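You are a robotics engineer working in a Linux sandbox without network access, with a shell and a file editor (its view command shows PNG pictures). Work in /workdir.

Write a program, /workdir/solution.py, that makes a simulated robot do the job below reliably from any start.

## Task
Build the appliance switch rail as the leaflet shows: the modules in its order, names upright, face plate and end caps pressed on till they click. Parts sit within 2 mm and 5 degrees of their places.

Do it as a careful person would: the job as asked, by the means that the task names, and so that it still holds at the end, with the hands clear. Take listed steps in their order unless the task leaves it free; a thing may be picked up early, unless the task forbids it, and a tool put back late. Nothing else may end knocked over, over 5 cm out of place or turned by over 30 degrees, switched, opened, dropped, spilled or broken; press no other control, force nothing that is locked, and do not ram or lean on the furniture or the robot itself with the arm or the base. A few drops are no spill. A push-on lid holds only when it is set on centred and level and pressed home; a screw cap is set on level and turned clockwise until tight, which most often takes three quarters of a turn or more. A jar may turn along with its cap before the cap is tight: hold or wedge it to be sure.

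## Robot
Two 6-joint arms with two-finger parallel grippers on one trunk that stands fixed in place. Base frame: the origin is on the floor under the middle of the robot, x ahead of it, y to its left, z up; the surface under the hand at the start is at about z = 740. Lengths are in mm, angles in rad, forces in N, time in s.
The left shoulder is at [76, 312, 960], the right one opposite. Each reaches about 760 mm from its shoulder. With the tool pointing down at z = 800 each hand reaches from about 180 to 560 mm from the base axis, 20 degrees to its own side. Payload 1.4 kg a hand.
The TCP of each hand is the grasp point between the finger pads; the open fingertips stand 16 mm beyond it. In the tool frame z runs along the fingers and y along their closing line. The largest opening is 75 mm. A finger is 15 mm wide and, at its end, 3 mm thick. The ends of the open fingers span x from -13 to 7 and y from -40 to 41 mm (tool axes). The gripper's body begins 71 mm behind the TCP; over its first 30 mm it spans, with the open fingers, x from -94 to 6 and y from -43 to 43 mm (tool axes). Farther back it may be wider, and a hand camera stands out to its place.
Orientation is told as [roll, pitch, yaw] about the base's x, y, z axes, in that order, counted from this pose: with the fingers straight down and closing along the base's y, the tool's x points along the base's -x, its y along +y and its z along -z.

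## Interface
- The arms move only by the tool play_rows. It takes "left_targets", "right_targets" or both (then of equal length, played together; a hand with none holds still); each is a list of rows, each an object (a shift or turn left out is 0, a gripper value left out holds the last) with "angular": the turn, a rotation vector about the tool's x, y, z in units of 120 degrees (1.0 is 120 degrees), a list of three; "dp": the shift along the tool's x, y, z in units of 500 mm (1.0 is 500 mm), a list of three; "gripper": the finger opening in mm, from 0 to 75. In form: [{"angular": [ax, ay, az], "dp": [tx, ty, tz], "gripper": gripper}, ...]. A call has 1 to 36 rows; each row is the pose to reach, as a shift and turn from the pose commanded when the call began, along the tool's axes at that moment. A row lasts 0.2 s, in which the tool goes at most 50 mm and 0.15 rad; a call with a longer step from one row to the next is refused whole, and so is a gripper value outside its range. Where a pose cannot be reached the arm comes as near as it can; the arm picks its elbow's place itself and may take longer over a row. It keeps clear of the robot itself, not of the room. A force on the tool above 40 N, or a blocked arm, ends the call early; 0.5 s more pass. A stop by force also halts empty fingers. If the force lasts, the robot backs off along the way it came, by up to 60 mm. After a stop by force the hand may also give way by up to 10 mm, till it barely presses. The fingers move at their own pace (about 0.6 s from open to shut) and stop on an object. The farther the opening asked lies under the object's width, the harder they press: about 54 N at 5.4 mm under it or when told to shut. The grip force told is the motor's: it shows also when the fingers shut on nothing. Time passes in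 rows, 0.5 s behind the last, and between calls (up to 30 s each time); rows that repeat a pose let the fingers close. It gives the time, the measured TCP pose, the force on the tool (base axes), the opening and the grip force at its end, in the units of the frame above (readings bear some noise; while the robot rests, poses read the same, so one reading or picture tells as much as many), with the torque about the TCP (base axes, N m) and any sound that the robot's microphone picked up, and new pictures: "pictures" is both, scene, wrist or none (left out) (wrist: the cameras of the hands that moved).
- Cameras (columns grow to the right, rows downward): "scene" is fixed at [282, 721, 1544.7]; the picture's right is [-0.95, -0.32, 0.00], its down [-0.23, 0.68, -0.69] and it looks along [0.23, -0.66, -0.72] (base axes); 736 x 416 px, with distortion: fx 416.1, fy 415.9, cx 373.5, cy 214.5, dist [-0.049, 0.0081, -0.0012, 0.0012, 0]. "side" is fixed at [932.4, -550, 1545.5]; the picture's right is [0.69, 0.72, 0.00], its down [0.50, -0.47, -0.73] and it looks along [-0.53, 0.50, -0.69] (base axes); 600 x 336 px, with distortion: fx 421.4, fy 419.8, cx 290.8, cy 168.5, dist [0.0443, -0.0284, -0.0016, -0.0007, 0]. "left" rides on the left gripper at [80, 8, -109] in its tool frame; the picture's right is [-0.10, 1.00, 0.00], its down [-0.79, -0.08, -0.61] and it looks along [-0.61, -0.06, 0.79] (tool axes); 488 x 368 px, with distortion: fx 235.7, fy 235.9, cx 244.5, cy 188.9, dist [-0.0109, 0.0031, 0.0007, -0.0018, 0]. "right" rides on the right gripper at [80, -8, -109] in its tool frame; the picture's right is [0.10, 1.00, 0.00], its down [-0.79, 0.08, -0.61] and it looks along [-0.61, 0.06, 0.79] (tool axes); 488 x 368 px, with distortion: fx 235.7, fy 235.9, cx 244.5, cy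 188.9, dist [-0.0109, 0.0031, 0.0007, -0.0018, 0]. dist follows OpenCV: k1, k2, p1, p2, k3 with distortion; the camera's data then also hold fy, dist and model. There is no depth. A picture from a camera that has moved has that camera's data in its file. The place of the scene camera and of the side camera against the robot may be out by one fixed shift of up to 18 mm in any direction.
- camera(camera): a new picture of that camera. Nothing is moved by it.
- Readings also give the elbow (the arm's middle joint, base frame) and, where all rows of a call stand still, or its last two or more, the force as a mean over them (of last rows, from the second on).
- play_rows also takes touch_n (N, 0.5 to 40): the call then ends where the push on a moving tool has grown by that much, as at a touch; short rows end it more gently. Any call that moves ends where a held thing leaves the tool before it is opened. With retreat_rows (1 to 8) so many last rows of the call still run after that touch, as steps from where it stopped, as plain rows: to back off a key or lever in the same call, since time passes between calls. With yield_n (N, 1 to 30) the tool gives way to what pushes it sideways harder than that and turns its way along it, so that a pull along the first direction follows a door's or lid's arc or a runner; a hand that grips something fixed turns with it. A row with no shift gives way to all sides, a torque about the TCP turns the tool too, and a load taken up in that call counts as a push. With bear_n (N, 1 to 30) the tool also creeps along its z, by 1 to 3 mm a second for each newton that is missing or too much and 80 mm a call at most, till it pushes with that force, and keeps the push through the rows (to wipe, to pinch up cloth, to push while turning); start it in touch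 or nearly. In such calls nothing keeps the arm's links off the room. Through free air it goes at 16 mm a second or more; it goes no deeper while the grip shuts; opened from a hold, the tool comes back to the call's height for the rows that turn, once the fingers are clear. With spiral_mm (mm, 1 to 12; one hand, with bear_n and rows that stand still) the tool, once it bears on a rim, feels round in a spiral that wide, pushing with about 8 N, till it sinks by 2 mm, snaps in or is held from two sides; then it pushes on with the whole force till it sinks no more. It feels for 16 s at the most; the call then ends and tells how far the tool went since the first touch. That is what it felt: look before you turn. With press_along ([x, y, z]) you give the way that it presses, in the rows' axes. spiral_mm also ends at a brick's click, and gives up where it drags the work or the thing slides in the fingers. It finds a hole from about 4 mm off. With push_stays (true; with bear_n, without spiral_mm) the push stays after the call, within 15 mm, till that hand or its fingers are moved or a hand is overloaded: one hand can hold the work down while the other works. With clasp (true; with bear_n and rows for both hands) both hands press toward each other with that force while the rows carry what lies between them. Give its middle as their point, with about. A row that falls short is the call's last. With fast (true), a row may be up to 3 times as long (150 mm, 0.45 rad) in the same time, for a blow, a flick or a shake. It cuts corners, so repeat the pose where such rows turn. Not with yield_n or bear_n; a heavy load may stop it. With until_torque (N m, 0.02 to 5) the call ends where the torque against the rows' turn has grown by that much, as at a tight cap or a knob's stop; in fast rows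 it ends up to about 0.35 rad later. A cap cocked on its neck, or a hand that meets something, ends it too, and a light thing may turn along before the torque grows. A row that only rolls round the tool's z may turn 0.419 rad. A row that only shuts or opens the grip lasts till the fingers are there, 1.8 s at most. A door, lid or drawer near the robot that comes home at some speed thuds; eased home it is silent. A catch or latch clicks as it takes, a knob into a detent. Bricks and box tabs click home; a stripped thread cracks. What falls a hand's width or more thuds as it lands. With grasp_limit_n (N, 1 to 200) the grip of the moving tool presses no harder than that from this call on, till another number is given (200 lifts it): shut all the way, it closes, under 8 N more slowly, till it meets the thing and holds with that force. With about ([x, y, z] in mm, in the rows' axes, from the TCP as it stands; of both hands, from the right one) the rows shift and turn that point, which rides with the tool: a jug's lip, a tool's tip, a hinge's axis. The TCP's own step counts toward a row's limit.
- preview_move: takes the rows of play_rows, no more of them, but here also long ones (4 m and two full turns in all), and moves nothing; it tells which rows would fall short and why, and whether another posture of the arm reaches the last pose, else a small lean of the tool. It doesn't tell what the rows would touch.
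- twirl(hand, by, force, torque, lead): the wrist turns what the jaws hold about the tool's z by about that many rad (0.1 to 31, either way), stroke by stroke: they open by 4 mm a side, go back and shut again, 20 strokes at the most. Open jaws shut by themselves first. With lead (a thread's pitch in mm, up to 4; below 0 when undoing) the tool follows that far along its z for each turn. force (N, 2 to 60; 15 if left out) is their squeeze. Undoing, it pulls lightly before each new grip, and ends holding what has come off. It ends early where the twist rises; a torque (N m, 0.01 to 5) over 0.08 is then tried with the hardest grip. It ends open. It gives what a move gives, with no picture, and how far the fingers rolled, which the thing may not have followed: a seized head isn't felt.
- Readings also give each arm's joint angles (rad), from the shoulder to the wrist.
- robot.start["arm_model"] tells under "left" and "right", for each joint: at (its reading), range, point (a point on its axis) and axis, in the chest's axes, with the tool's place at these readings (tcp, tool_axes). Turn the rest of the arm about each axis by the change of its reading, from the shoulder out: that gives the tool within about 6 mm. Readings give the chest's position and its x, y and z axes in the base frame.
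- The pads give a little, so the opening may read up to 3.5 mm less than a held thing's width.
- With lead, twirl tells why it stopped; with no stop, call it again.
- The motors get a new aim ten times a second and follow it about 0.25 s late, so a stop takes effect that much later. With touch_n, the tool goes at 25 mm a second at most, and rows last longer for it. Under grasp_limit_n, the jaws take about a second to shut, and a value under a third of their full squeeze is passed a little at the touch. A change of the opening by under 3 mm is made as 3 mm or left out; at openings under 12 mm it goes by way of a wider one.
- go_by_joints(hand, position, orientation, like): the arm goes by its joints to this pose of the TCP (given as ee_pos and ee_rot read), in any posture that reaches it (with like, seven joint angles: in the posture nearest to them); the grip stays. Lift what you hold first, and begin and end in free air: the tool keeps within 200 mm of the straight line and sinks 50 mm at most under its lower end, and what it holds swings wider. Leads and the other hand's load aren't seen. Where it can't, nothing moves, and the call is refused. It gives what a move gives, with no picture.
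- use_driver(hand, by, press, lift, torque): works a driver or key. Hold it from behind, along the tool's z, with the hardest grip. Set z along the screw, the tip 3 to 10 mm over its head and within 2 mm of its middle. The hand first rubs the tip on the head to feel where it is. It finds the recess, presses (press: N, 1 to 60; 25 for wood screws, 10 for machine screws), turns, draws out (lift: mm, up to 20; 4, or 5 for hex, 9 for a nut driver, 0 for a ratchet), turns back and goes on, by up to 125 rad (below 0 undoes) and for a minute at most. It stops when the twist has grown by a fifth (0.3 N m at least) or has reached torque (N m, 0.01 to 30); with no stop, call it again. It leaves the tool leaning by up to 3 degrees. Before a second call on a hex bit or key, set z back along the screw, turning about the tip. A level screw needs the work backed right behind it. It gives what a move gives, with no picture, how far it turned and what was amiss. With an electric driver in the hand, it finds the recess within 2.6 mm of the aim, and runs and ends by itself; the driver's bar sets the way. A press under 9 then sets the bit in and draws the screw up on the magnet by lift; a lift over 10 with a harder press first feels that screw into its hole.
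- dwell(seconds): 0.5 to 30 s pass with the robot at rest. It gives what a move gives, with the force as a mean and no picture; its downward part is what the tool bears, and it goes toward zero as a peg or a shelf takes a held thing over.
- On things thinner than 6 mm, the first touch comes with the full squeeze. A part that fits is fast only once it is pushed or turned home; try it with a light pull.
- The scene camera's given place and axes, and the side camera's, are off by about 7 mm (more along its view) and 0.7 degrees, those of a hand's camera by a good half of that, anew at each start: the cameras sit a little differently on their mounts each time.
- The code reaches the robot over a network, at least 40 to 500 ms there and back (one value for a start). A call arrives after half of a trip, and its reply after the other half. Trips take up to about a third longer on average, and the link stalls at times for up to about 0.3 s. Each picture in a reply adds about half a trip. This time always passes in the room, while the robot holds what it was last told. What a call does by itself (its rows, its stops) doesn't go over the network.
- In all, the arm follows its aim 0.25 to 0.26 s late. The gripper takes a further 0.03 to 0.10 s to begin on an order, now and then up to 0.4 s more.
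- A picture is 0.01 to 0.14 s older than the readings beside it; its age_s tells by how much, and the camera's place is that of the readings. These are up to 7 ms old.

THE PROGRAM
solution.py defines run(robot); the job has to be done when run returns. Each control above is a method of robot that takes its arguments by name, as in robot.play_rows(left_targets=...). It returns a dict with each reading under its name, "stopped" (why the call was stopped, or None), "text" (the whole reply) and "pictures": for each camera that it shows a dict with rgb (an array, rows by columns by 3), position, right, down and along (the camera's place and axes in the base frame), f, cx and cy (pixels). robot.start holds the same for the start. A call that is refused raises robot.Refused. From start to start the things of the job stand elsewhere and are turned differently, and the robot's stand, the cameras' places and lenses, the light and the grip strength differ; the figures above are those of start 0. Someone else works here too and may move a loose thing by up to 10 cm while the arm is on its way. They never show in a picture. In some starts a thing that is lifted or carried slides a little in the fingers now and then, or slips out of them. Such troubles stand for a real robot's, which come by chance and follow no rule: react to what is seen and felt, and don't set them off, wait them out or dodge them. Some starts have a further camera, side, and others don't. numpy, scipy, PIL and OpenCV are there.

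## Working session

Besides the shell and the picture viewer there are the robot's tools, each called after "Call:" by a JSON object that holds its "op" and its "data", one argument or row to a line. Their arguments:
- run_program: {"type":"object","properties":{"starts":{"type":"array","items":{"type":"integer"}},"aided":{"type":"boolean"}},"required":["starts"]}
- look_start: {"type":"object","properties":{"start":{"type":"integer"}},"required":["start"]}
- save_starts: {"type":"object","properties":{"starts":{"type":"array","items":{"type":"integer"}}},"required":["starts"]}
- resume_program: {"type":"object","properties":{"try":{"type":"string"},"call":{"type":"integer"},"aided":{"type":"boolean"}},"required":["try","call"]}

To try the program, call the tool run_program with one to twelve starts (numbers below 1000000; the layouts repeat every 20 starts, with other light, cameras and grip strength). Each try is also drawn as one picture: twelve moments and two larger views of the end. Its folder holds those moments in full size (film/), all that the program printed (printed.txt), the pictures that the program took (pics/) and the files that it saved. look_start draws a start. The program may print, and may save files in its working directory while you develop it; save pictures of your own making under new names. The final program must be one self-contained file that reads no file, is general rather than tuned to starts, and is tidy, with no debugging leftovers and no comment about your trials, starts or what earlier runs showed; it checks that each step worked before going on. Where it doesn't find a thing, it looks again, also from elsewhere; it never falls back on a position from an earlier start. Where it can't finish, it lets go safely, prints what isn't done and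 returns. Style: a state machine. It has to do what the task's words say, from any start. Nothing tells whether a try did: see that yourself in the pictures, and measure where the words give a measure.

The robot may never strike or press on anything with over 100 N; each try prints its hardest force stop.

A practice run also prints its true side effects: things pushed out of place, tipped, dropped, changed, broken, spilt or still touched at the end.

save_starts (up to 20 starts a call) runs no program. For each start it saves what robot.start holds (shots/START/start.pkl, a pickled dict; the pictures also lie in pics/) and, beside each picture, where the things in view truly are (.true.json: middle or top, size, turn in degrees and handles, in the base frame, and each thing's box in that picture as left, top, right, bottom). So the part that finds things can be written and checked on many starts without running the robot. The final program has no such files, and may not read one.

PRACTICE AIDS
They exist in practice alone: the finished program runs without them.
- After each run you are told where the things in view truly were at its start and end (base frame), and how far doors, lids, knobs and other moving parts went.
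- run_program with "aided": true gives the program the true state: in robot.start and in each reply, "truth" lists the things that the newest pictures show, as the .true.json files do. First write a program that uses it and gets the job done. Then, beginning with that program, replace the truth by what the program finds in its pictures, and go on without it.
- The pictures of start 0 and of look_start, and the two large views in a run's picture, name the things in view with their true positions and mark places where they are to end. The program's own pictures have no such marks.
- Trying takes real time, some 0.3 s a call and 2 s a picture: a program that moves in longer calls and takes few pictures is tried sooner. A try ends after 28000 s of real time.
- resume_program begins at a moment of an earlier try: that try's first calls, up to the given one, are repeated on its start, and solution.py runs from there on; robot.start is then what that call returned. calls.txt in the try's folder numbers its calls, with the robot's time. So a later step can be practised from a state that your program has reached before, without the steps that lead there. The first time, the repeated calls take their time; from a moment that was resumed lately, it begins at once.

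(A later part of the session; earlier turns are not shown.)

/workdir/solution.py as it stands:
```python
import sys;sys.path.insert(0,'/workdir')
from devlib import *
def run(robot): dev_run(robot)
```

Call:
{"op": "run_program", "data": {
  "starts": [400,401,402,403,404,405,406,407,408,409,410,411]
}}

```text
start 400: the program crashed; ended at 475 s after 285 calls; force stops 0; side effects: none; picture: runs/024_start400/film.png
truly, at the start (base frame, mm): module grid middle [571.0, 45.0, 768.0], turned -90.0 degrees; red hob module middle [493.0, -225.0, 774.0], turned -90.0 degrees; white fuse module middle [493.0, 250.0, 774.0], turned -90.0 degrees; blue fridge module middle [568.0, 415.0, 774.0], turned -90.0 degrees; white fuse module middle [493.0, 380.0, 774.0], turned -90.0 degrees; yellow hood module middle [493.0, 315.0, 774.0], turned -90.0 degrees; white fuse module middle [568.0, -325.0, 774.0], turned -90.0 degrees; green washer module middle [493.0, -160.0, 774.0], turned -90.0 degrees; white fuse module middle [493.0, -290.0, 774.0], turned -90.0 degrees; face plate middle [656.0, 45.0, 767.0], turned -90.0 degrees; end cap middle [493.0, 445.0, 766.0], turned -90.0 degrees; end cap middle [493.0, -355.0, 766.0], turned -90.0 degrees; aluminium trough middle [484.0, 56.0, 769.0], turned -90.0 degrees; switch kit board middle [568.0, 45.0, 751.0], turned -90.0 degrees
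truly, at the end (base frame, mm): module grid middle [485.0, 45.0, 786.0], turned -90.0 degrees; red hob module middle [485.0, 143.0, 788.0], turned -90.0 degrees; white fuse module middle [485.0, 59.0, 788.0], turned -90.0 degrees; blue fridge module middle [485.0, 87.0, 788.0], turned -90.0 degrees; white fuse module middle [485.0, 115.0, 788.0], turned -90.0 degrees; yellow hood module middle [485.0, 31.0, 788.0], turned -90.0 degrees; white fuse module middle [485.0, -53.0, 788.0], turned -90.0 degrees; green washer module middle [485.0, -25.0, 788.0], turned -90.0 degrees; white fuse module middle [485.0, 3.0, 788.0], turned -90.0 degrees; face plate middle [485.0, 45.0, 793.0], turned -90.0 degrees; end cap middle [484.0, 183.0, 790.0], turned -91.0 degrees; end cap middle [485.0, -93.0, 790.0], turned -90.0 degrees; aluminium trough middle [485.0, 55.0, 769.0], turned -90.0 degrees; switch kit board middle [568.0, 45.0, 751.0], turned -90.0 degrees; switch rail leaflet middle [826.0, 117.0, 873.0], turned -91.0 degrees
truly, parts that move: laser bracket slides from 0 (shut) to 160 (open) mm: -0 at the start, -0 to -0 on the way, -0 at the end
Traceback (most recent call last):
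  File "solution.py", line 3, in run
    def run(robot): dev_run(robot)
                    ~~~~~~~^^^^^^^
  File "/workdir/devlib.py", line 115, in dev_run
    job.run()
    ~~~~~~~^^
  File "/workdir/devlib.py", line 160, in jobrun
    def jobrun(s):EV['job']=s;_run(s)
                              ~~~~^^^
  File "/workdir/rail.py", line 1400, in run
    state = state()
  File "/workdir/devlib.py", line 119, in check
    print('   after',tw(inverse(s.seat(step))@part.T),part.seen,round(float(part.match),2));return _check(s)
                                                                                                   ~~~~~~^^^
  File "/workdir/rail.py", line 1602, in check
    self.belief.attach(part, self.trough, self.steps.pop(0).place)
    ~~~~~~~~~~~~~~~~~~^^^^^^^^^^^^^^^^^^^^^^^^^^^^^^^^^^^^^^^^^^^^
  File "/workdir/rail.py", line 554, in attach
    self.enter(part, spread6(0.3, 0.2, 0.05, np.degrees(0.3 / part.shape.radius)))
    ~~~~~~~~~~^^^^^^^^^^^^^^^^^^^^^^^^^^^^^^^^^^^^^^^^^^^^^^^^^^^^^^^^^^^^^^^^^^^^
  File "/workdir/devlib.py", line 152, in enter
    if isinstance(t,Part) and job:ev('enter',who,pid(t),t.kind,t.colour,t.T.copy(),cov,armstate(job.arm),job.plan and (job.plan.grasp.T,job.plan.grasp.tip),job.steps[0].y if job.plan and job.plan.spot is None else None)
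                                                                                                                                                            ~~~~~~~~~^^^
IndexError: list index out of range

start 401: the program crashed; ended at 522 s after 283 calls; force stops 0; side effects: none; picture: runs/024_start401/film.png
truly, at the start (base frame, mm): module grid middle [571.0, 45.0, 768.0], turned -90.0 degrees; red hob module middle [493.0, -225.0, 774.0], turned -90.0 degrees; white fuse module middle [493.0, 250.0, 774.0], turned -90.0 degrees; blue fridge module middle [568.0, 415.0, 774.0], turned -90.0 degrees; white fuse module middle [493.0, 380.0, 774.0], turned -90.0 degrees; yellow hood module middle [493.0, 315.0, 774.0], turned -90.0 degrees; white fuse module middle [568.0, -325.0, 774.0], turned -90.0 degrees; green washer module middle [493.0, -160.0, 774.0], turned -90.0 degrees; white fuse module middle [493.0, -290.0, 774.0], turned -90.0 degrees; face plate middle [656.0, 45.0, 767.0], turned -90.0 degrees; end cap middle [493.0, 445.0, 766.0], turned -90.0 degrees; end cap middle [493.0, -355.0, 766.0], turned -90.0 degrees; aluminium trough middle [484.0, 56.0, 769.0], turned -90.0 degrees; switch kit board middle [568.0, 45.0, 751.0], turned -90.0 degrees
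truly, at the end (base frame, mm): module grid middle [484.0, 45.0, 786.0], turned -90.0 degrees; red hob module middle [483.0, 144.0, 788.0], turned -90.0 degrees; white fuse module middle [484.0, 60.0, 788.0], turned -90.0 degrees; blue fridge module middle [484.0, 88.0, 788.0], turned -90.0 degrees; white fuse module middle [483.0, 116.0, 788.0], turned -90.0 degrees; yellow hood module middle [484.0, 32.0, 788.0], turned -90.0 degrees; white fuse module middle [484.0, -52.0, 788.0], turned -90.0 degrees; green washer module middle [484.0, -24.0, 788.0], turned -90.0 degrees; white fuse module middle [484.0, 4.0, 788.0], turned -90.0 degrees; face plate middle [484.0, 46.0, 793.0], turned -90.0 degrees; end cap middle [483.0, 184.0, 791.0], turned -90.0 degrees; end cap middle [484.0, -92.0, 790.0], turned -89.0 degrees; aluminium trough middle [484.0, 56.0, 769.0], turned -90.0 degrees; switch kit board middle [568.0, 45.0, 751.0], turned -90.0 degrees; switch rail leaflet middle [813.0, -9.0, 873.0], turned -89.0 degrees
truly, parts that move: laser bracket slides from 0 (shut) to 160 (open) mm: -0 at the start, -0 to -0 on the way, -0 at the end; laser pole crank turns from 0 (shut) to 2880 (open) degrees: -0 at the start, -0 to -0 on the way, -0 at the end
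Setback: the red module isn't where it was
Traceback (most recent call last):
  File "solution.py", line 3, in run
    def run(robot): dev_run(robot)
                    ~~~~~~~^^^^^^^
  File "/workdir/devlib.py", line 115, in dev_run
    job.run()
    ~~~~~~~^^
  File "/workdir/devlib.py", line 160, in jobrun
    def jobrun(s):EV['job']=s;_run(s)
                              ~~~~^^^
  File "/workdir/rail.py", line 1400, in run
    state = state()
  File "/workdir/devlib.py", line 119, in check
    print('   after',tw(inverse(s.seat(step))@part.T),part.seen,round(float(part.match),2));return _check(s)
                                                                                                   ~~~~~~^^^
  File "/workdir/rail.py", line 1602, in check
    self.belief.attach(part, self.trough, self.steps.pop(0).place)
    ~~~~~~~~~~~~~~~~~~^^^^^^^^^^^^^^^^^^^^^^^^^^^^^^^^^^^^^^^^^^^^
  File "/workdir/rail.py", line 554, in attach
    self.enter(part, spread6(0.3, 0.2, 0.05, np.degrees(0.3 / part.shape.radius)))
    ~~~~~~~~~~^^^^^^^^^^^^^^^^^^^^^^^^^^^^^^^^^^^^^^^^^^^^^^^^^^^^^^^^^^^^^^^^^^^^
  File "/workdir/devlib.py", line 152, in enter
    if isinstance(t,Part) and job:ev('enter',who,pid(t),t.kind,t.colour,t.T.copy(),cov,armstate(job.arm),job.plan and (job.plan.grasp.T,job.plan.grasp.tip),job.steps[0].y if job.plan and job.plan.spot is None else None)
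                                                                                                                                                            ~~~~~~~~~^^^
IndexError: list index out of range

start 402: the program crashed; ended at 518 s after 265 calls; force stops 0; side effects: none; picture: runs/024_start402/film.png
truly, at the start (base frame, mm): module grid middle [571.0, 45.0, 768.0], turned -90.0 degrees; red hob module middle [493.0, -225.0, 774.0], turned -90.0 degrees; white fuse module middle [493.0, 250.0, 774.0], turned -90.0 degrees; blue fridge module middle [568.0, 415.0, 774.0], turned -90.0 degrees; white fuse module middle [493.0, 380.0, 774.0], turned -90.0 degrees; yellow hood module middle [493.0, 315.0, 774.0], turned -90.0 degrees; white fuse module middle [568.0, -325.0, 774.0], turned -90.0 degrees; green washer module middle [493.0, -160.0, 774.0], turned -90.0 degrees; white fuse module middle [493.0, -290.0, 774.0], turned -90.0 degrees; face plate middle [656.0, 45.0, 767.0], turned -90.0 degrees; end cap middle [493.0, 445.0, 766.0], turned -90.0 degrees; end cap middle [493.0, -355.0, 766.0], turned -90.0 degrees
truly, at the end (base frame, mm): module grid middle [485.0, 45.0, 786.0], turned -90.0 degrees; red hob module middle [484.0, 143.0, 788.0], turned -90.0 degrees; white fuse module middle [485.0, 59.0, 788.0], turned -90.0 degrees; blue fridge module middle [485.0, 87.0, 788.0], turned -90.0 degrees; white fuse module middle [484.0, 115.0, 788.0], turned -90.0 degrees; yellow hood module middle [485.0, 31.0, 788.0], turned -90.0 degrees; white fuse module middle [485.0, -53.0, 788.0], turned -90.0 degrees; green washer module middle [485.0, -25.0, 788.0], turned -90.0 degrees; white fuse module middle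 [485.0, 3.0, 788.0], turned -90.0 degrees; face plate middle [484.0, 45.0, 793.0], turned -90.0 degrees; end cap middle [484.0, 183.0, 790.0], turned -90.0 degrees; end cap middle [485.0, -93.0, 790.0], turned -89.0 degrees; aluminium trough middle [484.0, 56.0, 769.0], turned -90.0 degrees; switch kit board middle [568.0, 45.0, 751.0], turned -90.0 degrees; switch rail leaflet middle [856.0, 84.0, 873.0], turned -91.0 degrees
truly, parts that move: laser bracket slides from 0 (shut) to 160 (open) mm: -0 at the start, -0 to -0 on the way, -0 at the end; laser pole crank turns from 0 (shut) to 2880 (open) degrees: -0 at the start, -0 to -0 on the way, -0 at the end
Traceback (most recent call last):
  File "solution.py", line 3, in run
    def run(robot): dev_run(robot)
                    ~~~~~~~^^^^^^^
  File "/workdir/devlib.py", line 115, in dev_run
    job.run()
    ~~~~~~~^^
  File "/workdir/devlib.py", line 160, in jobrun
    def jobrun(s):EV['job']=s;_run(s)
                              ~~~~^^^
  File "/workdir/rail.py", line 1400, in run
    state = state()
  File "/workdir/devlib.py", line 119, in check
    print('   after',tw(inverse(s.seat(step))@part.T),part.seen,round(float(part.match),2));return _check(s)
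                                                                                                   ~~~~~~^^^
  File "/workdir/rail.py", line 1602, in check
    self.belief.attach(part, self.trough, self.steps.pop(0).place)
    ~~~~~~~~~~~~~~~~~~^^^^^^^^^^^^^^^^^^^^^^^^^^^^^^^^^^^^^^^^^^^^
  File "/workdir/rail.py", line 554, in attach
    self.enter(part, spread6(0.3, 0.2, 0.05, np.degrees(0.3 / part.shape.radius)))
    ~~~~~~~~~~^^^^^^^^^^^^^^^^^^^^^^^^^^^^^^^^^^^^^^^^^^^^^^^^^^^^^^^^^^^^^^^^^^^^
  File "/workdir/devlib.py", line 152, in enter
    if isinstance(t,Part) and job:ev('enter',who,pid(t),t.kind,t.colour,t.T.copy(),cov,armstate(job.arm),job.plan and (job.plan.grasp.T,job.plan.grasp.tip),job.steps[0].y if job.plan and job.plan.spot is None else None)
                                                                                                                                                            ~~~~~~~~~^^^
IndexError: list index out of range

start 403: the program crashed; ended at 586 s after 305 calls; force stops 0; side effects: none; picture: runs/024_start403/film.png
truly, at the start (base frame, mm): module grid middle [571.0, 45.0, 768.0], turned -90.0 degrees; red hob module middle [493.0, -225.0, 774.0], turned -90.0 degrees; white fuse module middle [493.0, 250.0, 774.0], turned -90.0 degrees; blue fridge module middle [568.0, 415.0, 774.0], turned -90.0 degrees; white fuse module middle [493.0, 380.0, 774.0], turned -90.0 degrees; yellow hood module middle [493.0, 315.0, 774.0], turned -90.0 degrees; white fuse module middle [568.0, -325.0, 774.0], turned -90.0 degrees; green washer module middle [493.0, -160.0, 774.0], turned -90.0 degrees; white fuse module middle [493.0, -290.0, 774.0], turned -90.0 degrees; face plate middle [656.0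, 45.0, 767.0], turned -90.0 degrees; end cap middle [493.0, 445.0, 766.0], turned -90.0 degrees; end cap middle [493.0, -355.0, 766.0], turned -90.0 degrees; aluminium trough middle [484.0, 56.0, 769.0], turned -90.0 degrees; switch kit board middle [568.0, 45.0, 751.0], turned -90.0 degrees
truly, at the end (base frame, mm): module grid middle [485.0, 45.0, 786.0], turned -90.0 degrees; red hob module middle [485.0, 143.0, 788.0], turned -90.0 degrees; white fuse module middle [485.0, 59.0, 788.0], turned -90.0 degrees; blue fridge module middle [485.0, 87.0, 788.0], turned -90.0 degrees; white fuse module middle [485.0, 115.0, 788.0], turned -90.0 degrees; yellow hood module middle [485.0, 31.0, 788.0], turned -90.0 degrees; white fuse module middle [485.0, 3.0, 788.0], turned -90.0 degrees; green washer module middle [485.0, -25.0, 788.0], turned -90.0 degrees; white fuse module middle [485.0, -53.0, 788.0], turned -90.0 degrees; face plate middle [485.0, 46.0, 793.0], turned -90.0 degrees; end cap middle [485.0, 184.0, 790.0], turned -90.0 degrees; end cap middle [485.0, -92.0, 790.0], turned -89.0 degrees; aluminium trough middle [485.0, 56.0, 769.0], turned -90.0 degrees; switch kit board middle [568.0, 45.0, 751.0], turned -90.0 degrees; switch rail leaflet middle [845.0, 82.0, 873.0], turned -95.0 degrees
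truly, parts that move: laser bracket slides from 0 (shut) to 160 (open) mm: -0 at the start, -0 to -0 on the way, -0 at the end; laser pole crank turns from 0 (shut) to 2880 (open) degrees: -0 at the start, -0 to -0 on the way, -0 at the end
Setback: the fuse isn't where it was
Traceback (most recent call last):
  File "solution.py", line 3, in run
    def run(robot): dev_run(robot)
                    ~~~~~~~^^^^^^^
  File "/workdir/devlib.py", line 115, in dev_run
    job.run()
    ~~~~~~~^^
  File "/workdir/devlib.py", line 160, in jobrun
    def jobrun(s):EV['job']=s;_run(s)
                              ~~~~^^^
  File "/workdir/rail.py", line 1400, in run
    state = state()
  File "/workdir/devlib.py", line 119, in check
    print('   after',tw(inverse(s.seat(step))@part.T),part.seen,round(float(part.match),2));return _check(s)
                                                                                                   ~~~~~~^^^
  File "/workdir/rail.py", line 1602, in check
    self.belief.attach(part, self.trough, self.steps.pop(0).place)
    ~~~~~~~~~~~~~~~~~~^^^^^^^^^^^^^^^^^^^^^^^^^^^^^^^^^^^^^^^^^^^^
  File "/workdir/rail.py", line 554, in attach
    self.enter(part, spread6(0.3, 0.2, 0.05, np.degrees(0.3 / part.shape.radius)))
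    ~~~~~~~~~~^^^^^^^^^^^^^^^^^^^^^^^^^^^^^^^^^^^^^^^^^^^^^^^^^^^^^^^^^^^^^^^^^^^^
  File "/workdir/devlib.py", line 152, in enter
    if isinstance(t,Part) and job:ev('enter',who,pid(t),t.kind,t.colour,t.T.copy(),cov,armstate(job.arm),job.plan and (job.plan.grasp.T,job.plan.grasp.tip),job.steps[0].y if job.plan and job.plan.spot is None else None)
                                                                                                                                                            ~~~~~~~~~^^^
IndexError: list index out of range

start 404: the program crashed; ended at 535 s after 261 calls; force stops 0; side effects: none; picture: runs/024_start404/film.png
truly, at the start (base frame, mm): module grid middle [571.0, 45.0, 768.0], turned -90.0 degrees; red hob module middle [493.0, -225.0, 774.0], turned -90.0 degrees; white fuse module middle [493.0, 250.0, 774.0], turned -90.0 degrees; blue fridge module middle [568.0, 415.0, 774.0], turned -90.0 degrees; white fuse module middle [493.0, 380.0, 774.0], turned -90.0 degrees; yellow hood module middle [493.0, 315.0, 774.0], turned -90.0 degrees; white fuse module middle [568.0, -325.0, 774.0], turned -90.0 degrees; green washer module middle [493.0, -160.0, 774.0], turned -90.0 degrees; white fuse module middle [493.0, -290.0, 774.0], turned -90.0 degrees; face plate middle [656.0, 45.0, 767.0], turned -90.0 degrees; end cap middle [493.0, 445.0, 766.0], turned -90.0 degrees; end cap middle [493.0, -355.0, 766.0], turned -90.0 degrees; aluminium trough middle [484.0, 56.0, 769.0], turned -90.0 degrees; switch kit board middle [568.0, 45.0, 751.0], turned -90.0 degrees
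truly, at the end (base frame, mm): module grid middle [484.0, 45.0, 786.0], turned -90.0 degrees; red hob module middle [483.0, 143.0, 788.0], turned -90.0 degrees; white fuse module middle [483.0, 59.0, 788.0], turned -90.0 degrees; blue fridge module middle [483.0, 87.0, 788.0], turned -90.0 degrees; white fuse module middle [484.0, 115.0, 788.0], turned -90.0 degrees; yellow hood module middle [484.0, 31.0, 788.0], turned -90.0 degrees; white fuse module middle [484.0, -53.0, 788.0], turned -90.0 degrees; green washer module middle [484.0, -25.0, 788.0], turned -90.0 degrees; white fuse module middle [484.0, 3.0, 788.0], turned -90.0 degrees; face plate middle [484.0, 45.0, 793.0], turned -90.0 degrees; end cap middle [483.0, 183.0, 790.0], turned -90.0 degrees; end cap middle [484.0, -93.0, 790.0], turned -89.0 degrees; aluminium trough middle [484.0, 56.0, 769.0], turned -90.0 degrees; switch kit board middle [568.0, 45.0, 751.0], turned -90.0 degrees; switch rail leaflet middle [841.0, 28.0, 873.0], turned -84.0 degrees
truly, parts that move: laser bracket slides from 0 (shut) to 160 (open) mm: -0 at the start, -0 to -0 on the way, -0 at the end; laser pole crank turns from 0 (shut) to 2880 (open) degrees: -0 at the start, -0 to -0 on the way, -0 at the end
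Setback: the red module isn't where it was
Traceback (most recent call last):
  File "solution.py", line 3, in run
    def run(robot): dev_run(robot)
                    ~~~~~~~^^^^^^^
  File "/workdir/devlib.py", line 115, in dev_run
    job.run()
    ~~~~~~~^^
  File "/workdir/devlib.py", line 160, in jobrun
    def jobrun(s):EV['job']=s;_run(s)
                              ~~~~^^^
  File "/workdir/rail.py", line 1400, in run
    state = state()
  File "/workdir/devlib.py", line 119, in check
    print('   after',tw(inverse(s.seat(step))@part.T),part.seen,round(float(part.match),2));return _check(s)
                                                                                                   ~~~~~~^^^
  File "/workdir/rail.py", line 1602, in check
    self.belief.attach(part, self.trough, self.steps.pop(0).place)
    ~~~~~~~~~~~~~~~~~~^^^^^^^^^^^^^^^^^^^^^^^^^^^^^^^^^^^^^^^^^^^^
  File "/workdir/rail.py", line 554, in attach
    self.enter(part, spread6(0.3, 0.2, 0.05, np.degrees(0.3 / part.shape.radius)))
    ~~~~~~~~~~^^^^^^^^^^^^^^^^^^^^^^^^^^^^^^^^^^^^^^^^^^^^^^^^^^^^^^^^^^^^^^^^^^^^
  File "/workdir/devlib.py", line 152, in enter
    if isinstance(t,Part) and job:ev('enter',who,pid(t),t.kind,t.colour,t.T.copy(),cov,armstate(job.arm),job.plan and (job.plan.grasp.T,job.plan.grasp.tip),job.steps[0].y if job.plan and job.plan.spot is None else None)
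                                                                                                                                                            ~~~~~~~~~^^^
IndexError: list index out of range

start 405: the program crashed; ended at 545 s after 285 calls; force stops 0; side effects: none; picture: runs/024_start405/film.png
truly, at the start (base frame, mm): module grid middle [571.0, 45.0, 768.0], turned -90.0 degrees; red hob module middle [493.0, -225.0, 774.0], turned -90.0 degrees; white fuse module middle [493.0, 250.0, 774.0], turned -90.0 degrees; blue fridge module middle [568.0, 415.0, 774.0], turned -90.0 degrees; white fuse module middle [493.0, 380.0, 774.0], turned -90.0 degrees; yellow hood module middle [493.0, 315.0, 774.0], turned -90.0 degrees; white fuse module middle [568.0, -325.0, 774.0], turned -90.0 degrees; green washer module middle [493.0, -160.0, 774.0], turned -90.0 degrees; white fuse module middle [493.0, -290.0, 774.0], turned -90.0 degrees; face plate middle [656.0, 45.0, 767.0], turned -90.0 degrees; end cap middle [493.0, 445.0, 766.0], turned -90.0 degrees; end cap middle [493.0, -355.0, 766.0], turned -90.0 degrees; aluminium trough middle [484.0, 56.0, 769.0], turned -90.0 degrees; switch kit board middle [568.0, 45.0, 751.0], turned -90.0 degrees
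truly, at the end (base frame, mm): module grid middle [484.0, 45.0, 786.0], turned -90.0 degrees; red hob module middle [484.0, 143.0, 788.0], turned -90.0 degrees; white fuse module middle [484.0, 59.0, 788.0], turned -90.0 degrees; blue fridge module middle [484.0, 87.0, 788.0], turned -90.0 degrees; white fuse module middle [484.0, 115.0, 788.0], turned -90.0 degrees; yellow hood module middle [484.0, 31.0, 788.0], turned -90.0 degrees; white fuse module middle [484.0, -53.0, 788.0], turned -90.0 degrees; green washer module middle [484.0, -25.0, 788.0], turned -90.0 degrees; white fuse module middle [484.0, 3.0, 788.0], turned -90.0 degrees; face plate middle [484.0, 45.0, 793.0], turned -90.0 degrees; end cap middle [484.0, 183.0, 790.0], turned -90.0 degrees; end cap middle [484.0, -93.0, 790.0], turned -90.0 degrees; aluminium trough middle [484.0, 56.0, 769.0], turned -90.0 degrees; switch kit board middle [568.0, 45.0, 751.0], turned -90.0 degrees; switch rail leaflet middle [859.0, 27.0, 873.0], turned -91.0 degrees
truly, parts that move: laser bracket slides from 0 (shut) to 160 (open) mm: -0 at the start, -0 to -0 on the way, -0 at the end; laser pole crank turns from 0 (shut) to 2880 (open) degrees: -0 at the start, -0 to -0 on the way, -0 at the end
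Traceback (most recent call last):
  File "solution.py", line 3, in run
    def run(robot): dev_run(robot)
                    ~~~~~~~^^^^^^^
  File "/workdir/devlib.py", line 115, in dev_run
    job.run()
    ~~~~~~~^^
  File "/workdir/devlib.py", line 160, in jobrun
    def jobrun(s):EV['job']=s;_run(s)
                              ~~~~^^^
  File "/workdir/rail.py", line 1400, in run
    state = state()
  File "/workdir/devlib.py", line 119, in check
    print('   after',tw(inverse(s.seat(step))@part.T),part.seen,round(float(part.match),2));return _check(s)
                                                                                                   ~~~~~~^^^
  File "/workdir/rail.py", line 1602, in check
    self.belief.attach(part, self.trough, self.steps.pop(0).place)
    ~~~~~~~~~~~~~~~~~~^^^^^^^^^^^^^^^^^^^^^^^^^^^^^^^^^^^^^^^^^^^^
  File "/workdir/rail.py", line 554, in attach
    self.enter(part, spread6(0.3, 0.2, 0.05, np.degrees(0.3 / part.shape.radius)))
    ~~~~~~~~~~^^^^^^^^^^^^^^^^^^^^^^^^^^^^^^^^^^^^^^^^^^^^^^^^^^^^^^^^^^^^^^^^^^^^
  File "/workdir/devlib.py", line 152, in enter
    if isinstance(t,Part) and job:ev('enter',who,pid(t),t.kind,t.colour,t.T.copy(),cov,armstate(job.arm),job.plan and (job.plan.grasp.T,job.plan.grasp.tip),job.steps[0].y if job.plan and job.plan.spot is None else None)
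                                                                                                                                                            ~~~~~~~~~^^^
IndexError: list index out of range

start 406: the program crashed; ended at 457 s after 269 calls; force stops 0; side effects: none; picture: runs/024_start406/film.png
truly, at the start (base frame, mm): module grid middle [571.0, 45.0, 768.0], turned -90.0 degrees; red hob module middle [493.0, -225.0, 774.0], turned -90.0 degrees; white fuse module middle [493.0, 250.0, 774.0], turned -90.0 degrees; blue fridge module middle [568.0, 415.0, 774.0], turned -90.0 degrees; white fuse module middle [493.0, 380.0, 774.0], turned -90.0 degrees; yellow hood module middle [493.0, 315.0, 774.0], turned -90.0 degrees; white fuse module middle [568.0, -325.0, 774.0], turned -90.0 degrees; green washer module middle [493.0, -160.0, 774.0], turned -90.0 degrees; white fuse module middle [493.0, -290.0, 774.0], turned -90.0 degrees; face plate middle [656.0, 45.0, 767.0], turned -90.0 degrees; end cap middle [493.0, 445.0, 766.0], turned -90.0 degrees; end cap middle [493.0, -355.0, 766.0], turned -90.0 degrees; aluminium trough middle [484.0, 56.0, 769.0], turned -90.0 degrees; switch kit board middle [568.0, 45.0, 751.0], turned -90.0 degrees
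truly, at the end (base frame, mm): module grid middle [485.0, 45.0, 786.0], turned -90.0 degrees; red hob module middle [485.0, 143.0, 788.0], turned -90.0 degrees; white fuse module middle [485.0, 59.0, 788.0], turned -90.0 degrees; blue fridge module middle [485.0, 87.0, 788.0], turned -90.0 degrees; white fuse module middle [485.0, 115.0, 788.0], turned -90.0 degrees; yellow hood module middle [485.0, 31.0, 788.0], turned -90.0 degrees; white fuse module middle [485.0, -53.0, 788.0], turned -90.0 degrees; green washer module middle [485.0, -25.0, 788.0], turned -90.0 degrees; white fuse module middle [485.0, 3.0, 788.0], turned -90.0 degrees; face plate middle [484.0, 45.0, 793.0], turned -90.0 degrees; end cap middle [484.0, 183.0, 790.0], turned -90.0 degrees; end cap middle [485.0, -93.0, 790.0], turned -90.0 degrees; aluminium trough middle [484.0, 55.0, 769.0], turned -90.0 degrees; switch kit board middle [568.0, 45.0, 751.0], turned -90.0 degrees; switch rail leaflet middle [849.0, 103.0, 873.0], turned -84.0 degrees
truly, parts that move: laser bracket slides from 0 (shut) to 160 (open) mm: -0 at the start, -0 to -0 on the way, -0 at the end; laser pole crank turns from 0 (shut) to 2880 (open) degrees: -0 at the start, -0 to -0 on the way, -0 at the end
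Setback: the red module isn't where it was
Traceback (most recent call last):
  File "solution.py", line 3, in run
    def run(robot): dev_run(robot)
                    ~~~~~~~^^^^^^^
  File "/workdir/devlib.py", line 115, in dev_run
    job.run()
    ~~~~~~~^^
  File "/workdir/devlib.py", line 160, in jobrun
    def jobrun(s):EV['job']=s;_run(s)
                              ~~~~^^^
  File "/workdir/rail.py", line 1400, in run
    state = state()
  File "/workdir/devlib.py", line 119, in check
    print('   after',tw(inverse(s.seat(step))@part.T),part.seen,round(float(part.match),2));return _check(s)
                                                                                                   ~~~~~~^^^
  File "/workdir/rail.py", line 1602, in check
    self.belief.attach(part, self.trough, self.steps.pop(0).place)
    ~~~~~~~~~~~~~~~~~~^^^^^^^^^^^^^^^^^^^^^^^^^^^^^^^^^^^^^^^^^^^^
  File "/workdir/rail.py", line 554, in attach
    self.enter(part, spread6(0.3, 0.2, 0.05, np.degrees(0.3 / part.shape.radius)))
    ~~~~~~~~~~^^^^^^^^^^^^^^^^^^^^^^^^^^^^^^^^^^^^^^^^^^^^^^^^^^^^^^^^^^^^^^^^^^^^
  File "/workdir/devlib.py", line 152, in enter
    if isinstance(t,Part) and job:ev('enter',who,pid(t),t.kind,t.colour,t.T.copy(),cov,armstate(job.arm),job.plan and (job.plan.grasp.T,job.plan.grasp.tip),job.steps[0].y if job.plan and job.plan.spot is None else None)
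                                                                                                                                                            ~~~~~~~~~^^^
IndexError: list index out of range

start 407: the program crashed; ended at 547 s after 298 calls; force stops 0; side effects: none; picture: runs/024_start407/film.png
truly, at the start (base frame, mm): module grid middle [571.0, 45.0, 768.0], turned -90.0 degrees; red hob module middle [493.0, -225.0, 774.0], turned -90.0 degrees; white fuse module middle [493.0, 250.0, 774.0], turned -90.0 degrees; blue fridge module middle [568.0, 415.0, 774.0], turned -90.0 degrees; white fuse module middle [493.0, 380.0, 774.0], turned -90.0 degrees; yellow hood module middle [493.0, 315.0, 774.0], turned -90.0 degrees; white fuse module middle [568.0, -325.0, 774.0], turned -90.0 degrees; green washer module middle [493.0, -160.0, 774.0], turned -90.0 degrees; white fuse module middle [493.0, -290.0, 774.0], turned -90.0 degrees; face plate middle [656.0, 45.0, 767.0], turned -90.0 degrees; end cap middle [493.0, 445.0, 766.0], turned -90.0 degrees; end cap middle [493.0, -355.0, 766.0], turned -90.0 degrees; aluminium trough middle [484.0, 56.0, 769.0], turned -90.0 degrees; switch kit board middle [568.0, 45.0, 751.0], turned -90.0 degrees
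truly, at the end (base frame, mm): module grid middle [484.0, 46.0, 786.0], turned -90.0 degrees; red hob module middle [484.0, 143.0, 788.0], turned -90.0 degrees; white fuse module middle [484.0, 60.0, 788.0], turned -90.0 degrees; blue fridge module middle [484.0, 87.0, 788.0], turned -90.0 degrees; white fuse module middle [484.0, 115.0, 788.0], turned -90.0 degrees; yellow hood module middle [484.0, 31.0, 788.0], turned -90.0 degrees; white fuse module middle [484.0, -52.0, 788.0], turned -90.0 degrees; green washer module middle [484.0, -25.0, 788.0], turned -90.0 degrees; white fuse module middle [484.0, 3.0, 788.0], turned -90.0 degrees; face plate middle [484.0, 46.0, 793.0], turned -90.0 degrees; end cap middle [484.0, 184.0, 790.0], turned -90.0 degrees; end cap middle [484.0, -92.0, 790.0], turned -90.0 degrees; aluminium trough middle [484.0, 56.0, 769.0], turned -90.0 degrees; switch kit board middle [568.0, 45.0, 751.0], turned -90.0 degrees; switch rail leaflet middle [844.0, 40.0, 873.0], turned -97.0 degrees
truly, parts that move: laser bracket slides from 0 (shut) to 160 (open) mm: -0 at the start, -0 to -0 on the way, -0 at the end; laser pole crank turns from 0 (shut) to 2880 (open) degrees: -0 at the start, -0 to -0 on the way, -0 at the end
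Setback: the face plate didn't go in
Traceback (most recent call last):
  File "solution.py", line 3, in run
    def run(robot): dev_run(robot)
                    ~~~~~~~^^^^^^^
  File "/workdir/devlib.py", line 115, in dev_run
    job.run()
    ~~~~~~~^^
  File "/workdir/devlib.py", line 160, in jobrun
    def jobrun(s):EV['job']=s;_run(s)
                              ~~~~^^^
  File "/workdir/rail.py", line 1400, in run
    state = state()
  File "/workdir/devlib.py", line 119, in check
    print('   after',tw(inverse(s.seat(step))@part.T),part.seen,round(float(part.match),2));return _check(s)
                                                                                                   ~~~~~~^^^
  File "/workdir/rail.py", line 1602, in check
    self.belief.attach(part, self.trough, self.steps.pop(0).place)
    ~~~~~~~~~~~~~~~~~~^^^^^^^^^^^^^^^^^^^^^^^^^^^^^^^^^^^^^^^^^^^^
  File "/workdir/rail.py", line 554, in attach
    self.enter(part, spread6(0.3, 0.2, 0.05, np.degrees(0.3 / part.shape.radius)))
    ~~~~~~~~~~^^^^^^^^^^^^^^^^^^^^^^^^^^^^^^^^^^^^^^^^^^^^^^^^^^^^^^^^^^^^^^^^^^^^
  File "/workdir/devlib.py", line 152, in enter
    if isinstance(t,Part) and job:ev('enter',who,pid(t),t.kind,t.colour,t.T.copy(),cov,armstate(job.arm),job.plan and (job.plan.grasp.T,job.plan.grasp.tip),job.steps[0].y if job.plan and job.plan.spot is None else None)
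                                                                                                                                                            ~~~~~~~~~^^^
IndexError: list index out of range

start 408: the program crashed; ended at 470 s after 259 calls; force stops 0; side effects: none; picture: runs/024_start408/film.png
truly, at the start (base frame, mm): module grid middle [571.0, 45.0, 768.0], turned -90.0 degrees; red hob module middle [493.0, -225.0, 774.0], turned -90.0 degrees; white fuse module middle [493.0, 250.0, 774.0], turned -90.0 degrees; blue fridge module middle [568.0, 415.0, 774.0], turned -90.0 degrees; white fuse module middle [493.0, 380.0, 774.0], turned -90.0 degrees; yellow hood module middle [493.0, 315.0, 774.0], turned -90.0 degrees; white fuse module middle [568.0, -325.0, 774.0], turned -90.0 degrees; green washer module middle [493.0, -160.0, 774.0], turned -90.0 degrees; white fuse module middle [493.0, -290.0, 774.0], turned -90.0 degrees; face plate middle [656.0, 45.0, 767.0], turned -90.0 degrees; end cap middle [493.0, 445.0, 766.0], turned -90.0 degrees; end cap middle [493.0, -355.0, 766.0], turned -90.0 degrees; aluminium trough middle [484.0, 56.0, 769.0], turned -90.0 degrees; switch kit board middle [568.0, 45.0, 751.0], turned -90.0 degrees
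truly, at the end (base frame, mm): module grid middle [484.0, 45.0, 786.0], turned -90.0 degrees; red hob module middle [484.0, 143.0, 788.0], turned -90.0 degrees; white fuse module middle [483.0, 59.0, 788.0], turned -90.0 degrees; blue fridge module middle [484.0, 87.0, 788.0], turned -90.0 degrees; white fuse module middle [484.0, 115.0, 788.0], turned -90.0 degrees; yellow hood module middle [483.0, 31.0, 788.0], turned -90.0 degrees; white fuse module middle [483.0, -53.0, 788.0], turned -90.0 degrees; green washer module middle [483.0, -25.0, 788.0], turned -90.0 degrees; white fuse module middle [483.0, 3.0, 788.0], turned -90.0 degrees; face plate middle [484.0, 45.0, 793.0], turned -90.0 degrees; end cap middle [484.0, 183.0, 790.0], turned -90.0 degrees; end cap middle [483.0, -93.0, 790.0], turned -90.0 degrees; aluminium trough middle [484.0, 56.0, 769.0], turned -90.0 degrees; switch kit board middle [568.0, 45.0, 751.0], turned -90.0 degrees; switch rail leaflet middle [864.0, 147.0, 873.0], turned -93.0 degrees
truly, parts that move: laser bracket slides from 0 (shut) to 160 (open) mm: -0 at the start, -0 to -0 on the way, -0 at the end; laser pole crank turns from 0 (shut) to 2880 (open) degrees: -0 at the start, -0 to -0 on the way, -0 at the end
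Traceback (most recent call last):
  File "solution.py", line 3, in run
    def run(robot): dev_run(robot)
                    ~~~~~~~^^^^^^^
  File "/workdir/devlib.py", line 115, in dev_run
    job.run()
    ~~~~~~~^^
  File "/workdir/devlib.py", line 160, in jobrun
    def jobrun(s):EV['job']=s;_run(s)
                              ~~~~^^^
  File "/workdir/rail.py", line 1400, in run
    state = state()
  File "/workdir/devlib.py", line 119, in check
    print('   after',tw(inverse(s.seat(step))@part.T),part.seen,round(float(part.match),2));return _check(s)
                                                                                                   ~~~~~~^^^
  File "/workdir/rail.py", line 1602, in check
    self.belief.attach(part, self.trough, self.steps.pop(0).place)
    ~~~~~~~~~~~~~~~~~~^^^^^^^^^^^^^^^^^^^^^^^^^^^^^^^^^^^^^^^^^^^^
  File "/workdir/rail.py", line 554, in attach
    self.enter(part, spread6(0.3, 0.2, 0.05, np.degrees(0.3 / part.shape.radius)))
    ~~~~~~~~~~^^^^^^^^^^^^^^^^^^^^^^^^^^^^^^^^^^^^^^^^^^^^^^^^^^^^^^^^^^^^^^^^^^^^
  File "/workdir/devlib.py", line 152, in enter
    if isinstance(t,Part) and job:ev('enter',who,pid(t),t.kind,t.colour,t.T.copy(),cov,armstate(job.arm),job.plan and (job.plan.grasp.T,job.plan.grasp.tip),job.steps[0].y if job.plan and job.plan.spot is None else None)
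                                                                                                                                                            ~~~~~~~~~^^^
IndexError: list index out of range

start 409: the program crashed; ended at 554 s after 293 calls; force stops 0; side effects: none; picture: runs/024_start409/film.png
truly, at the start (base frame, mm): module grid middle [571.0, 45.0, 768.0], turned -90.0 degrees; red hob module middle [493.0, -225.0, 774.0], turned -90.0 degrees; white fuse module middle [493.0, 250.0, 774.0], turned -90.0 degrees; blue fridge module middle [568.0, 415.0, 774.0], turned -90.0 degrees; white fuse module middle [493.0, 380.0, 774.0], turned -90.0 degrees; yellow hood module middle [493.0, 315.0, 774.0], turned -90.0 degrees; white fuse module middle [568.0, -325.0, 774.0], turned -90.0 degrees; green washer module middle [493.0, -160.0, 774.0], turned -90.0 degrees; white fuse module middle [493.0, -290.0, 774.0], turned -90.0 degrees; face plate middle [656.0, 45.0, 767.0], turned -90.0 degrees; end cap middle [493.0, 445.0, 766.0], turned -90.0 degrees; end cap middle [493.0, -355.0, 766.0], turned -90.0 degrees; aluminium trough middle [484.0, 56.0, 769.0], turned -90.0 degrees; switch kit board middle [568.0, 45.0, 751.0], turned -90.0 degrees
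truly, at the end (base frame, mm): module grid middle [484.0, 44.0, 786.0], turned -90.0 degrees; red hob module middle [484.0, 142.0, 788.0], turned -90.0 degrees; white fuse module middle [484.0, 58.0, 788.0], turned -90.0 degrees; blue fridge module middle [484.0, 86.0, 788.0], turned -90.0 degrees; white fuse module middle [484.0, 114.0, 788.0], turned -90.0 degrees; yellow hood module middle [484.0, 30.0, 788.0], turned -90.0 degrees; white fuse module middle [484.0, -54.0, 788.0], turned -90.0 degrees; green washer module middle [484.0, -26.0, 788.0], turned -90.0 degrees; white fuse module middle [484.0, 2.0, 788.0], turned -90.0 degrees; face plate middle [484.0, 45.0, 793.0], turned -90.0 degrees; end cap middle [484.0, 183.0, 790.0], turned -90.0 degrees; end cap middle [483.0, -93.0, 790.0], turned -90.0 degrees; aluminium trough middle [484.0, 55.0, 769.0], turned -90.0 degrees; switch kit board middle [568.0, 45.0, 751.0], turned -90.0 degrees; switch rail leaflet middle [863.0, 72.0, 873.0], turned -89.0 degrees
truly, parts that move: laser bracket slides from 0 (shut) to 160 (open) mm: -0 at the start, -0 to -0 on the way, -0 at the end; laser pole crank turns from 0 (shut) to 2880 (open) degrees: -0 at the start, -0 to -0 on the way, -0 at the end
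Traceback (most recent call last):
  File "solution.py", line 3, in run
    def run(robot): dev_run(robot)
                    ~~~~~~~^^^^^^^
  File "/workdir/devlib.py", line 115, in dev_run
    job.run()
    ~~~~~~~^^
  File "/workdir/devlib.py", line 160, in jobrun
    def jobrun(s):EV['job']=s;_run(s)
                              ~~~~^^^
  File "/workdir/rail.py", line 1400, in run
    state = state()
  File "/workdir/devlib.py", line 119, in check
    print('   after',tw(inverse(s.seat(step))@part.T),part.seen,round(float(part.match),2));return _check(s)
                                                                                                   ~~~~~~^^^
  File "/workdir/rail.py", line 1602, in check
    self.belief.attach(part, self.trough, self.steps.pop(0).place)
    ~~~~~~~~~~~~~~~~~~^^^^^^^^^^^^^^^^^^^^^^^^^^^^^^^^^^^^^^^^^^^^
  File "/workdir/rail.py", line 554, in attach
    self.enter(part, spread6(0.3, 0.2, 0.05, np.degrees(0.3 / part.shape.radius)))
    ~~~~~~~~~~^^^^^^^^^^^^^^^^^^^^^^^^^^^^^^^^^^^^^^^^^^^^^^^^^^^^^^^^^^^^^^^^^^^^
  File "/workdir/devlib.py", line 152, in enter
    if isinstance(t,Part) and job:ev('enter',who,pid(t),t.kind,t.colour,t.T.copy(),cov,armstate(job.arm),job.plan and (job.plan.grasp.T,job.plan.grasp.tip),job.steps[0].y if job.plan and job.plan.spot is None else None)
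                                                                                                                                                            ~~~~~~~~~^^^
IndexError: list index out of range

start 410: the program crashed; ended at 490 s after 281 calls; force stops 0; side effects: none; picture: runs/024_start410/film.png
truly, at the start (base frame, mm): module grid middle [571.0, 45.0, 768.0], turned -90.0 degrees; red hob module middle [493.0, -225.0, 774.0], turned -90.0 degrees; white fuse module middle [493.0, 250.0, 774.0], turned -90.0 degrees; blue fridge module middle [568.0, 415.0, 774.0], turned -90.0 degrees; white fuse module middle [493.0, 380.0, 774.0], turned -90.0 degrees; yellow hood module middle [493.0, 315.0, 774.0], turned -90.0 degrees; white fuse module middle [568.0, -325.0, 774.0], turned -90.0 degrees; green washer module middle [493.0, -160.0, 774.0], turned -90.0 degrees; white fuse module middle [493.0, -290.0, 774.0], turned -90.0 degrees; face plate middle [656.0, 45.0, 767.0], turned -90.0 degrees; end cap middle [493.0, 445.0, 766.0], turned -90.0 degrees; end cap middle [493.0, -355.0, 766.0], turned -90.0 degrees; aluminium trough middle [484.0, 56.0, 769.0], turned -90.0 degrees; switch kit board middle [568.0, 45.0, 751.0], turned -90.0 degrees
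truly, at the end (base frame, mm): module grid middle [484.0, 45.0, 786.0], turned -90.0 degrees; red hob module middle [484.0, 143.0, 788.0], turned -90.0 degrees; white fuse module middle [484.0, 59.0, 788.0], turned -90.0 degrees; blue fridge module middle [484.0, 87.0, 788.0], turned -90.0 degrees; white fuse module middle [484.0, 115.0, 788.0], turned -90.0 degrees; yellow hood module middle [484.0, 31.0, 788.0], turned -90.0 degrees; white fuse module middle [484.0, -53.0, 788.0], turned -90.0 degrees; green washer module middle [484.0, -25.0, 788.0], turned -90.0 degrees; white fuse module middle [484.0, 3.0, 788.0], turned -90.0 degrees; face plate middle [484.0, 45.0, 793.0], turned -90.0 degrees; end cap middle [484.0, 183.0, 790.0], turned -90.0 degrees; end cap middle [484.0, -93.0, 790.0], turned -90.0 degrees; aluminium trough middle [484.0, 56.0, 769.0], turned -90.0 degrees; switch kit board middle [568.0, 45.0, 751.0], turned -90.0 degrees; switch rail leaflet middle [857.0, 86.0, 873.0], turned -94.0 degrees
truly, parts that move: laser bracket slides from 0 (shut) to 160 (open) mm: -0 at the start, -0 to -0 on the way, -0 at the end; laser pole crank turns from 0 (shut) to 2880 (open) degrees: -0 at the start, -0 to -0 on the way, -0 at the end
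Setback: the yellow module isn't where it was
Traceback (most recent call last):
  File "solution.py", line 3, in run
    def run(robot): dev_run(robot)
                    ~~~~~~~^^^^^^^
  File "/workdir/devlib.py", line 115, in dev_run
    job.run()
    ~~~~~~~^^
  File "/workdir/devlib.py", line 160, in jobrun
    def jobrun(s):EV['job']=s;_run(s)
                              ~~~~^^^
  File "/workdir/rail.py", line 1400, in run
    state = state()
  File "/workdir/devlib.py", line 119, in check
    print('   after',tw(inverse(s.seat(step))@part.T),part.seen,round(float(part.match),2));return _check(s)
                                                                                                   ~~~~~~^^^
  File "/workdir/rail.py", line 1602, in check
    self.belief.attach(part, self.trough, self.steps.pop(0).place)
    ~~~~~~~~~~~~~~~~~~^^^^^^^^^^^^^^^^^^^^^^^^^^^^^^^^^^^^^^^^^^^^
  File "/workdir/rail.py", line 554, in attach
    self.enter(part, spread6(0.3, 0.2, 0.05, np.degrees(0.3 / part.shape.radius)))
    ~~~~~~~~~~^^^^^^^^^^^^^^^^^^^^^^^^^^^^^^^^^^^^^^^^^^^^^^^^^^^^^^^^^^^^^^^^^^^^
  File "/workdir/devlib.py", line 152, in enter
    if isinstance(t,Part) and job:ev('enter',who,pid(t),t.kind,t.colour,t.T.copy(),cov,armstate(job.arm),job.plan and (job.plan.grasp.T,job.plan.grasp.tip),job.steps[0].y if job.plan and job.plan.spot is None else None)
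                                                                                                                                                            ~~~~~~~~~^^^
IndexError: list index out of range

start 411: the program crashed; ended at 545 s after 287 calls; force stops 0; side effects: none; picture: runs/024_start411/film.png
truly, at the start (base frame, mm): module grid middle [571.0, 45.0, 768.0], turned -90.0 degrees; red hob module middle [493.0, -225.0, 774.0], turned -90.0 degrees; white fuse module middle [493.0, 250.0, 774.0], turned -90.0 degrees; blue fridge module middle [568.0, 415.0, 774.0], turned -90.0 degrees; white fuse module middle [493.0, 380.0, 774.0], turned -90.0 degrees; yellow hood module middle [493.0, 315.0, 774.0], turned -90.0 degrees; white fuse module middle [568.0, -325.0, 774.0], turned -90.0 degrees; green washer module middle [493.0, -160.0, 774.0], turned -90.0 degrees; white fuse module middle [493.0, -290.0, 774.0], turned -90.0 degrees; face plate middle [656.0, 45.0, 767.0], turned -90.0 degrees; end cap middle [493.0, 445.0, 766.0], turned -90.0 degrees; end cap middle [493.0, -355.0, 766.0], turned -90.0 degrees; aluminium trough middle [484.0, 56.0, 769.0], turned -90.0 degrees; switch kit board middle [568.0, 45.0, 751.0], turned -90.0 degrees
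truly, at the end (base frame, mm): module grid middle [484.0, 45.0, 786.0], turned -90.0 degrees; red hob module middle [484.0, 143.0, 788.0], turned -90.0 degrees; white fuse module middle [484.0, 59.0, 788.0], turned -90.0 degrees; blue fridge module middle [484.0, 87.0, 788.0], turned -90.0 degrees; white fuse module middle [484.0, 115.0, 788.0], turned -90.0 degrees; yellow hood module middle [484.0, 31.0, 788.0], turned -90.0 degrees; white fuse module middle [484.0, -53.0, 788.0], turned -90.0 degrees; green washer module middle [484.0, -25.0, 788.0], turned -90.0 degrees; white fuse module middle [484.0, 3.0, 788.0], turned -90.0 degrees; face plate middle [484.0, 45.0, 793.0], turned -90.0 degrees; end cap middle [484.0, 183.0, 790.0], turned -91.0 degrees; end cap middle [484.0, -93.0, 790.0], turned -89.0 degrees; aluminium trough middle [484.0, 56.0, 769.0], turned -90.0 degrees; switch kit board middle [568.0, 45.0, 751.0], turned -90.0 degrees; switch rail leaflet middle [851.0, 125.0, 873.0], turned -88.0 degrees
truly, parts that move: laser bracket slides from 0 (shut) to 160 (open) mm: -0 at the start, -0 to -0 on the way, -0 at the end; laser pole crank turns from 0 (shut) to 2880 (open) degrees: -0 at the start, -0 to -0 on the way, -0 at the end
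Setback: the left hand doesn't get into place with the face plate
Traceback (most recent call last):
  File "solution.py", line 3, in run
    def run(robot): dev_run(robot)
                    ~~~~~~~^^^^^^^
  File "/workdir/devlib.py", line 115, in dev_run
    job.run()
    ~~~~~~~^^
  File "/workdir/devlib.py", line 160, in jobrun
    def jobrun(s):EV['job']=s;_run(s)
                              ~~~~^^^
  File "/workdir/rail.py", line 1400, in run
    state = state()
  File "/workdir/devlib.py", line 119, in check
    print('   after',tw(inverse(s.seat(step))@part.T),part.seen,round(float(part.match),2));return _check(s)
                                                                                                   ~~~~~~^^^
  File "/workdir/rail.py", line 1602, in check
    self.belief.attach(part, self.trough, self.steps.pop(0).place)
    ~~~~~~~~~~~~~~~~~~^^^^^^^^^^^^^^^^^^^^^^^^^^^^^^^^^^^^^^^^^^^^
  File "/workdir/rail.py", line 554, in attach
    self.enter(part, spread6(0.3, 0.2, 0.05, np.degrees(0.3 / part.shape.radius)))
    ~~~~~~~~~~^^^^^^^^^^^^^^^^^^^^^^^^^^^^^^^^^^^^^^^^^^^^^^^^^^^^^^^^^^^^^^^^^^^^
  File "/workdir/devlib.py", line 152, in enter
    if isinstance(t,Part) and job:ev('enter',who,pid(t),t.kind,t.colour,t.T.copy(),cov,armstate(job.arm),job.plan and (job.plan.grasp.T,job.plan.grasp.tip),job.steps[0].y if job.plan and job.plan.spot is None else None)
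                                                                                                                                                            ~~~~~~~~~^^^
IndexError: list index out of range
```

```bash
cd /workdir; sed -i 's/job.steps\[0\].y if job.plan and job.plan.spot is None else None)/job.steps[0].y if job.plan and job.plan.spot is None and job.steps else None)/' devlib.py; cp rail.py solution.py; grep -H "TROUBLE\|STOPPED\|thud" runs/024*/log.txt | cut -c1-170; grep -h "after" runs/024*/log.txt | awk '{print $NF}' | sort -n | head -20 | tr '\n' ' '; grep -c snap runs/024*/log.txt
```

```text
runs/024_start401/log.txt:   TROUBLE the red module isn't where it was
runs/024_start403/log.txt:   TROUBLE the fuse isn't where it was
runs/024_start404/log.txt:   TROUBLE the red module isn't where it was
runs/024_start406/log.txt:   TROUBLE the red module isn't where it was
runs/024_start407/log.txt:   TROUBLE the face plate didn't go in
runs/024_start410/log.txt:   TROUBLE the yellow module isn't where it was
runs/024_start411/log.txt:   TROUBLE the left hand doesn't get into place with the face plate
0.64 0.72 0.73 0.73 0.74 0.74 0.76 0.77 0.78 0.78 0.79 0.79 0.79 0.79 0.8 0.81 0.81 0.82 0.82 0.82 runs/024_start400/log.txt:3
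runs/024_start401/log.txt:3
runs/024_start402/log.txt:3
runs/024_start403/log.txt:3
runs/024_start404/log.txt:3
runs/024_start405/log.txt:3
runs/024_start406/log.txt:3
runs/024_start407/log.txt:3
runs/024_start408/log.txt:3
runs/024_start409/log.txt:3
runs/024_start410/log.txt:3
runs/024_start411/log.txt:3
```

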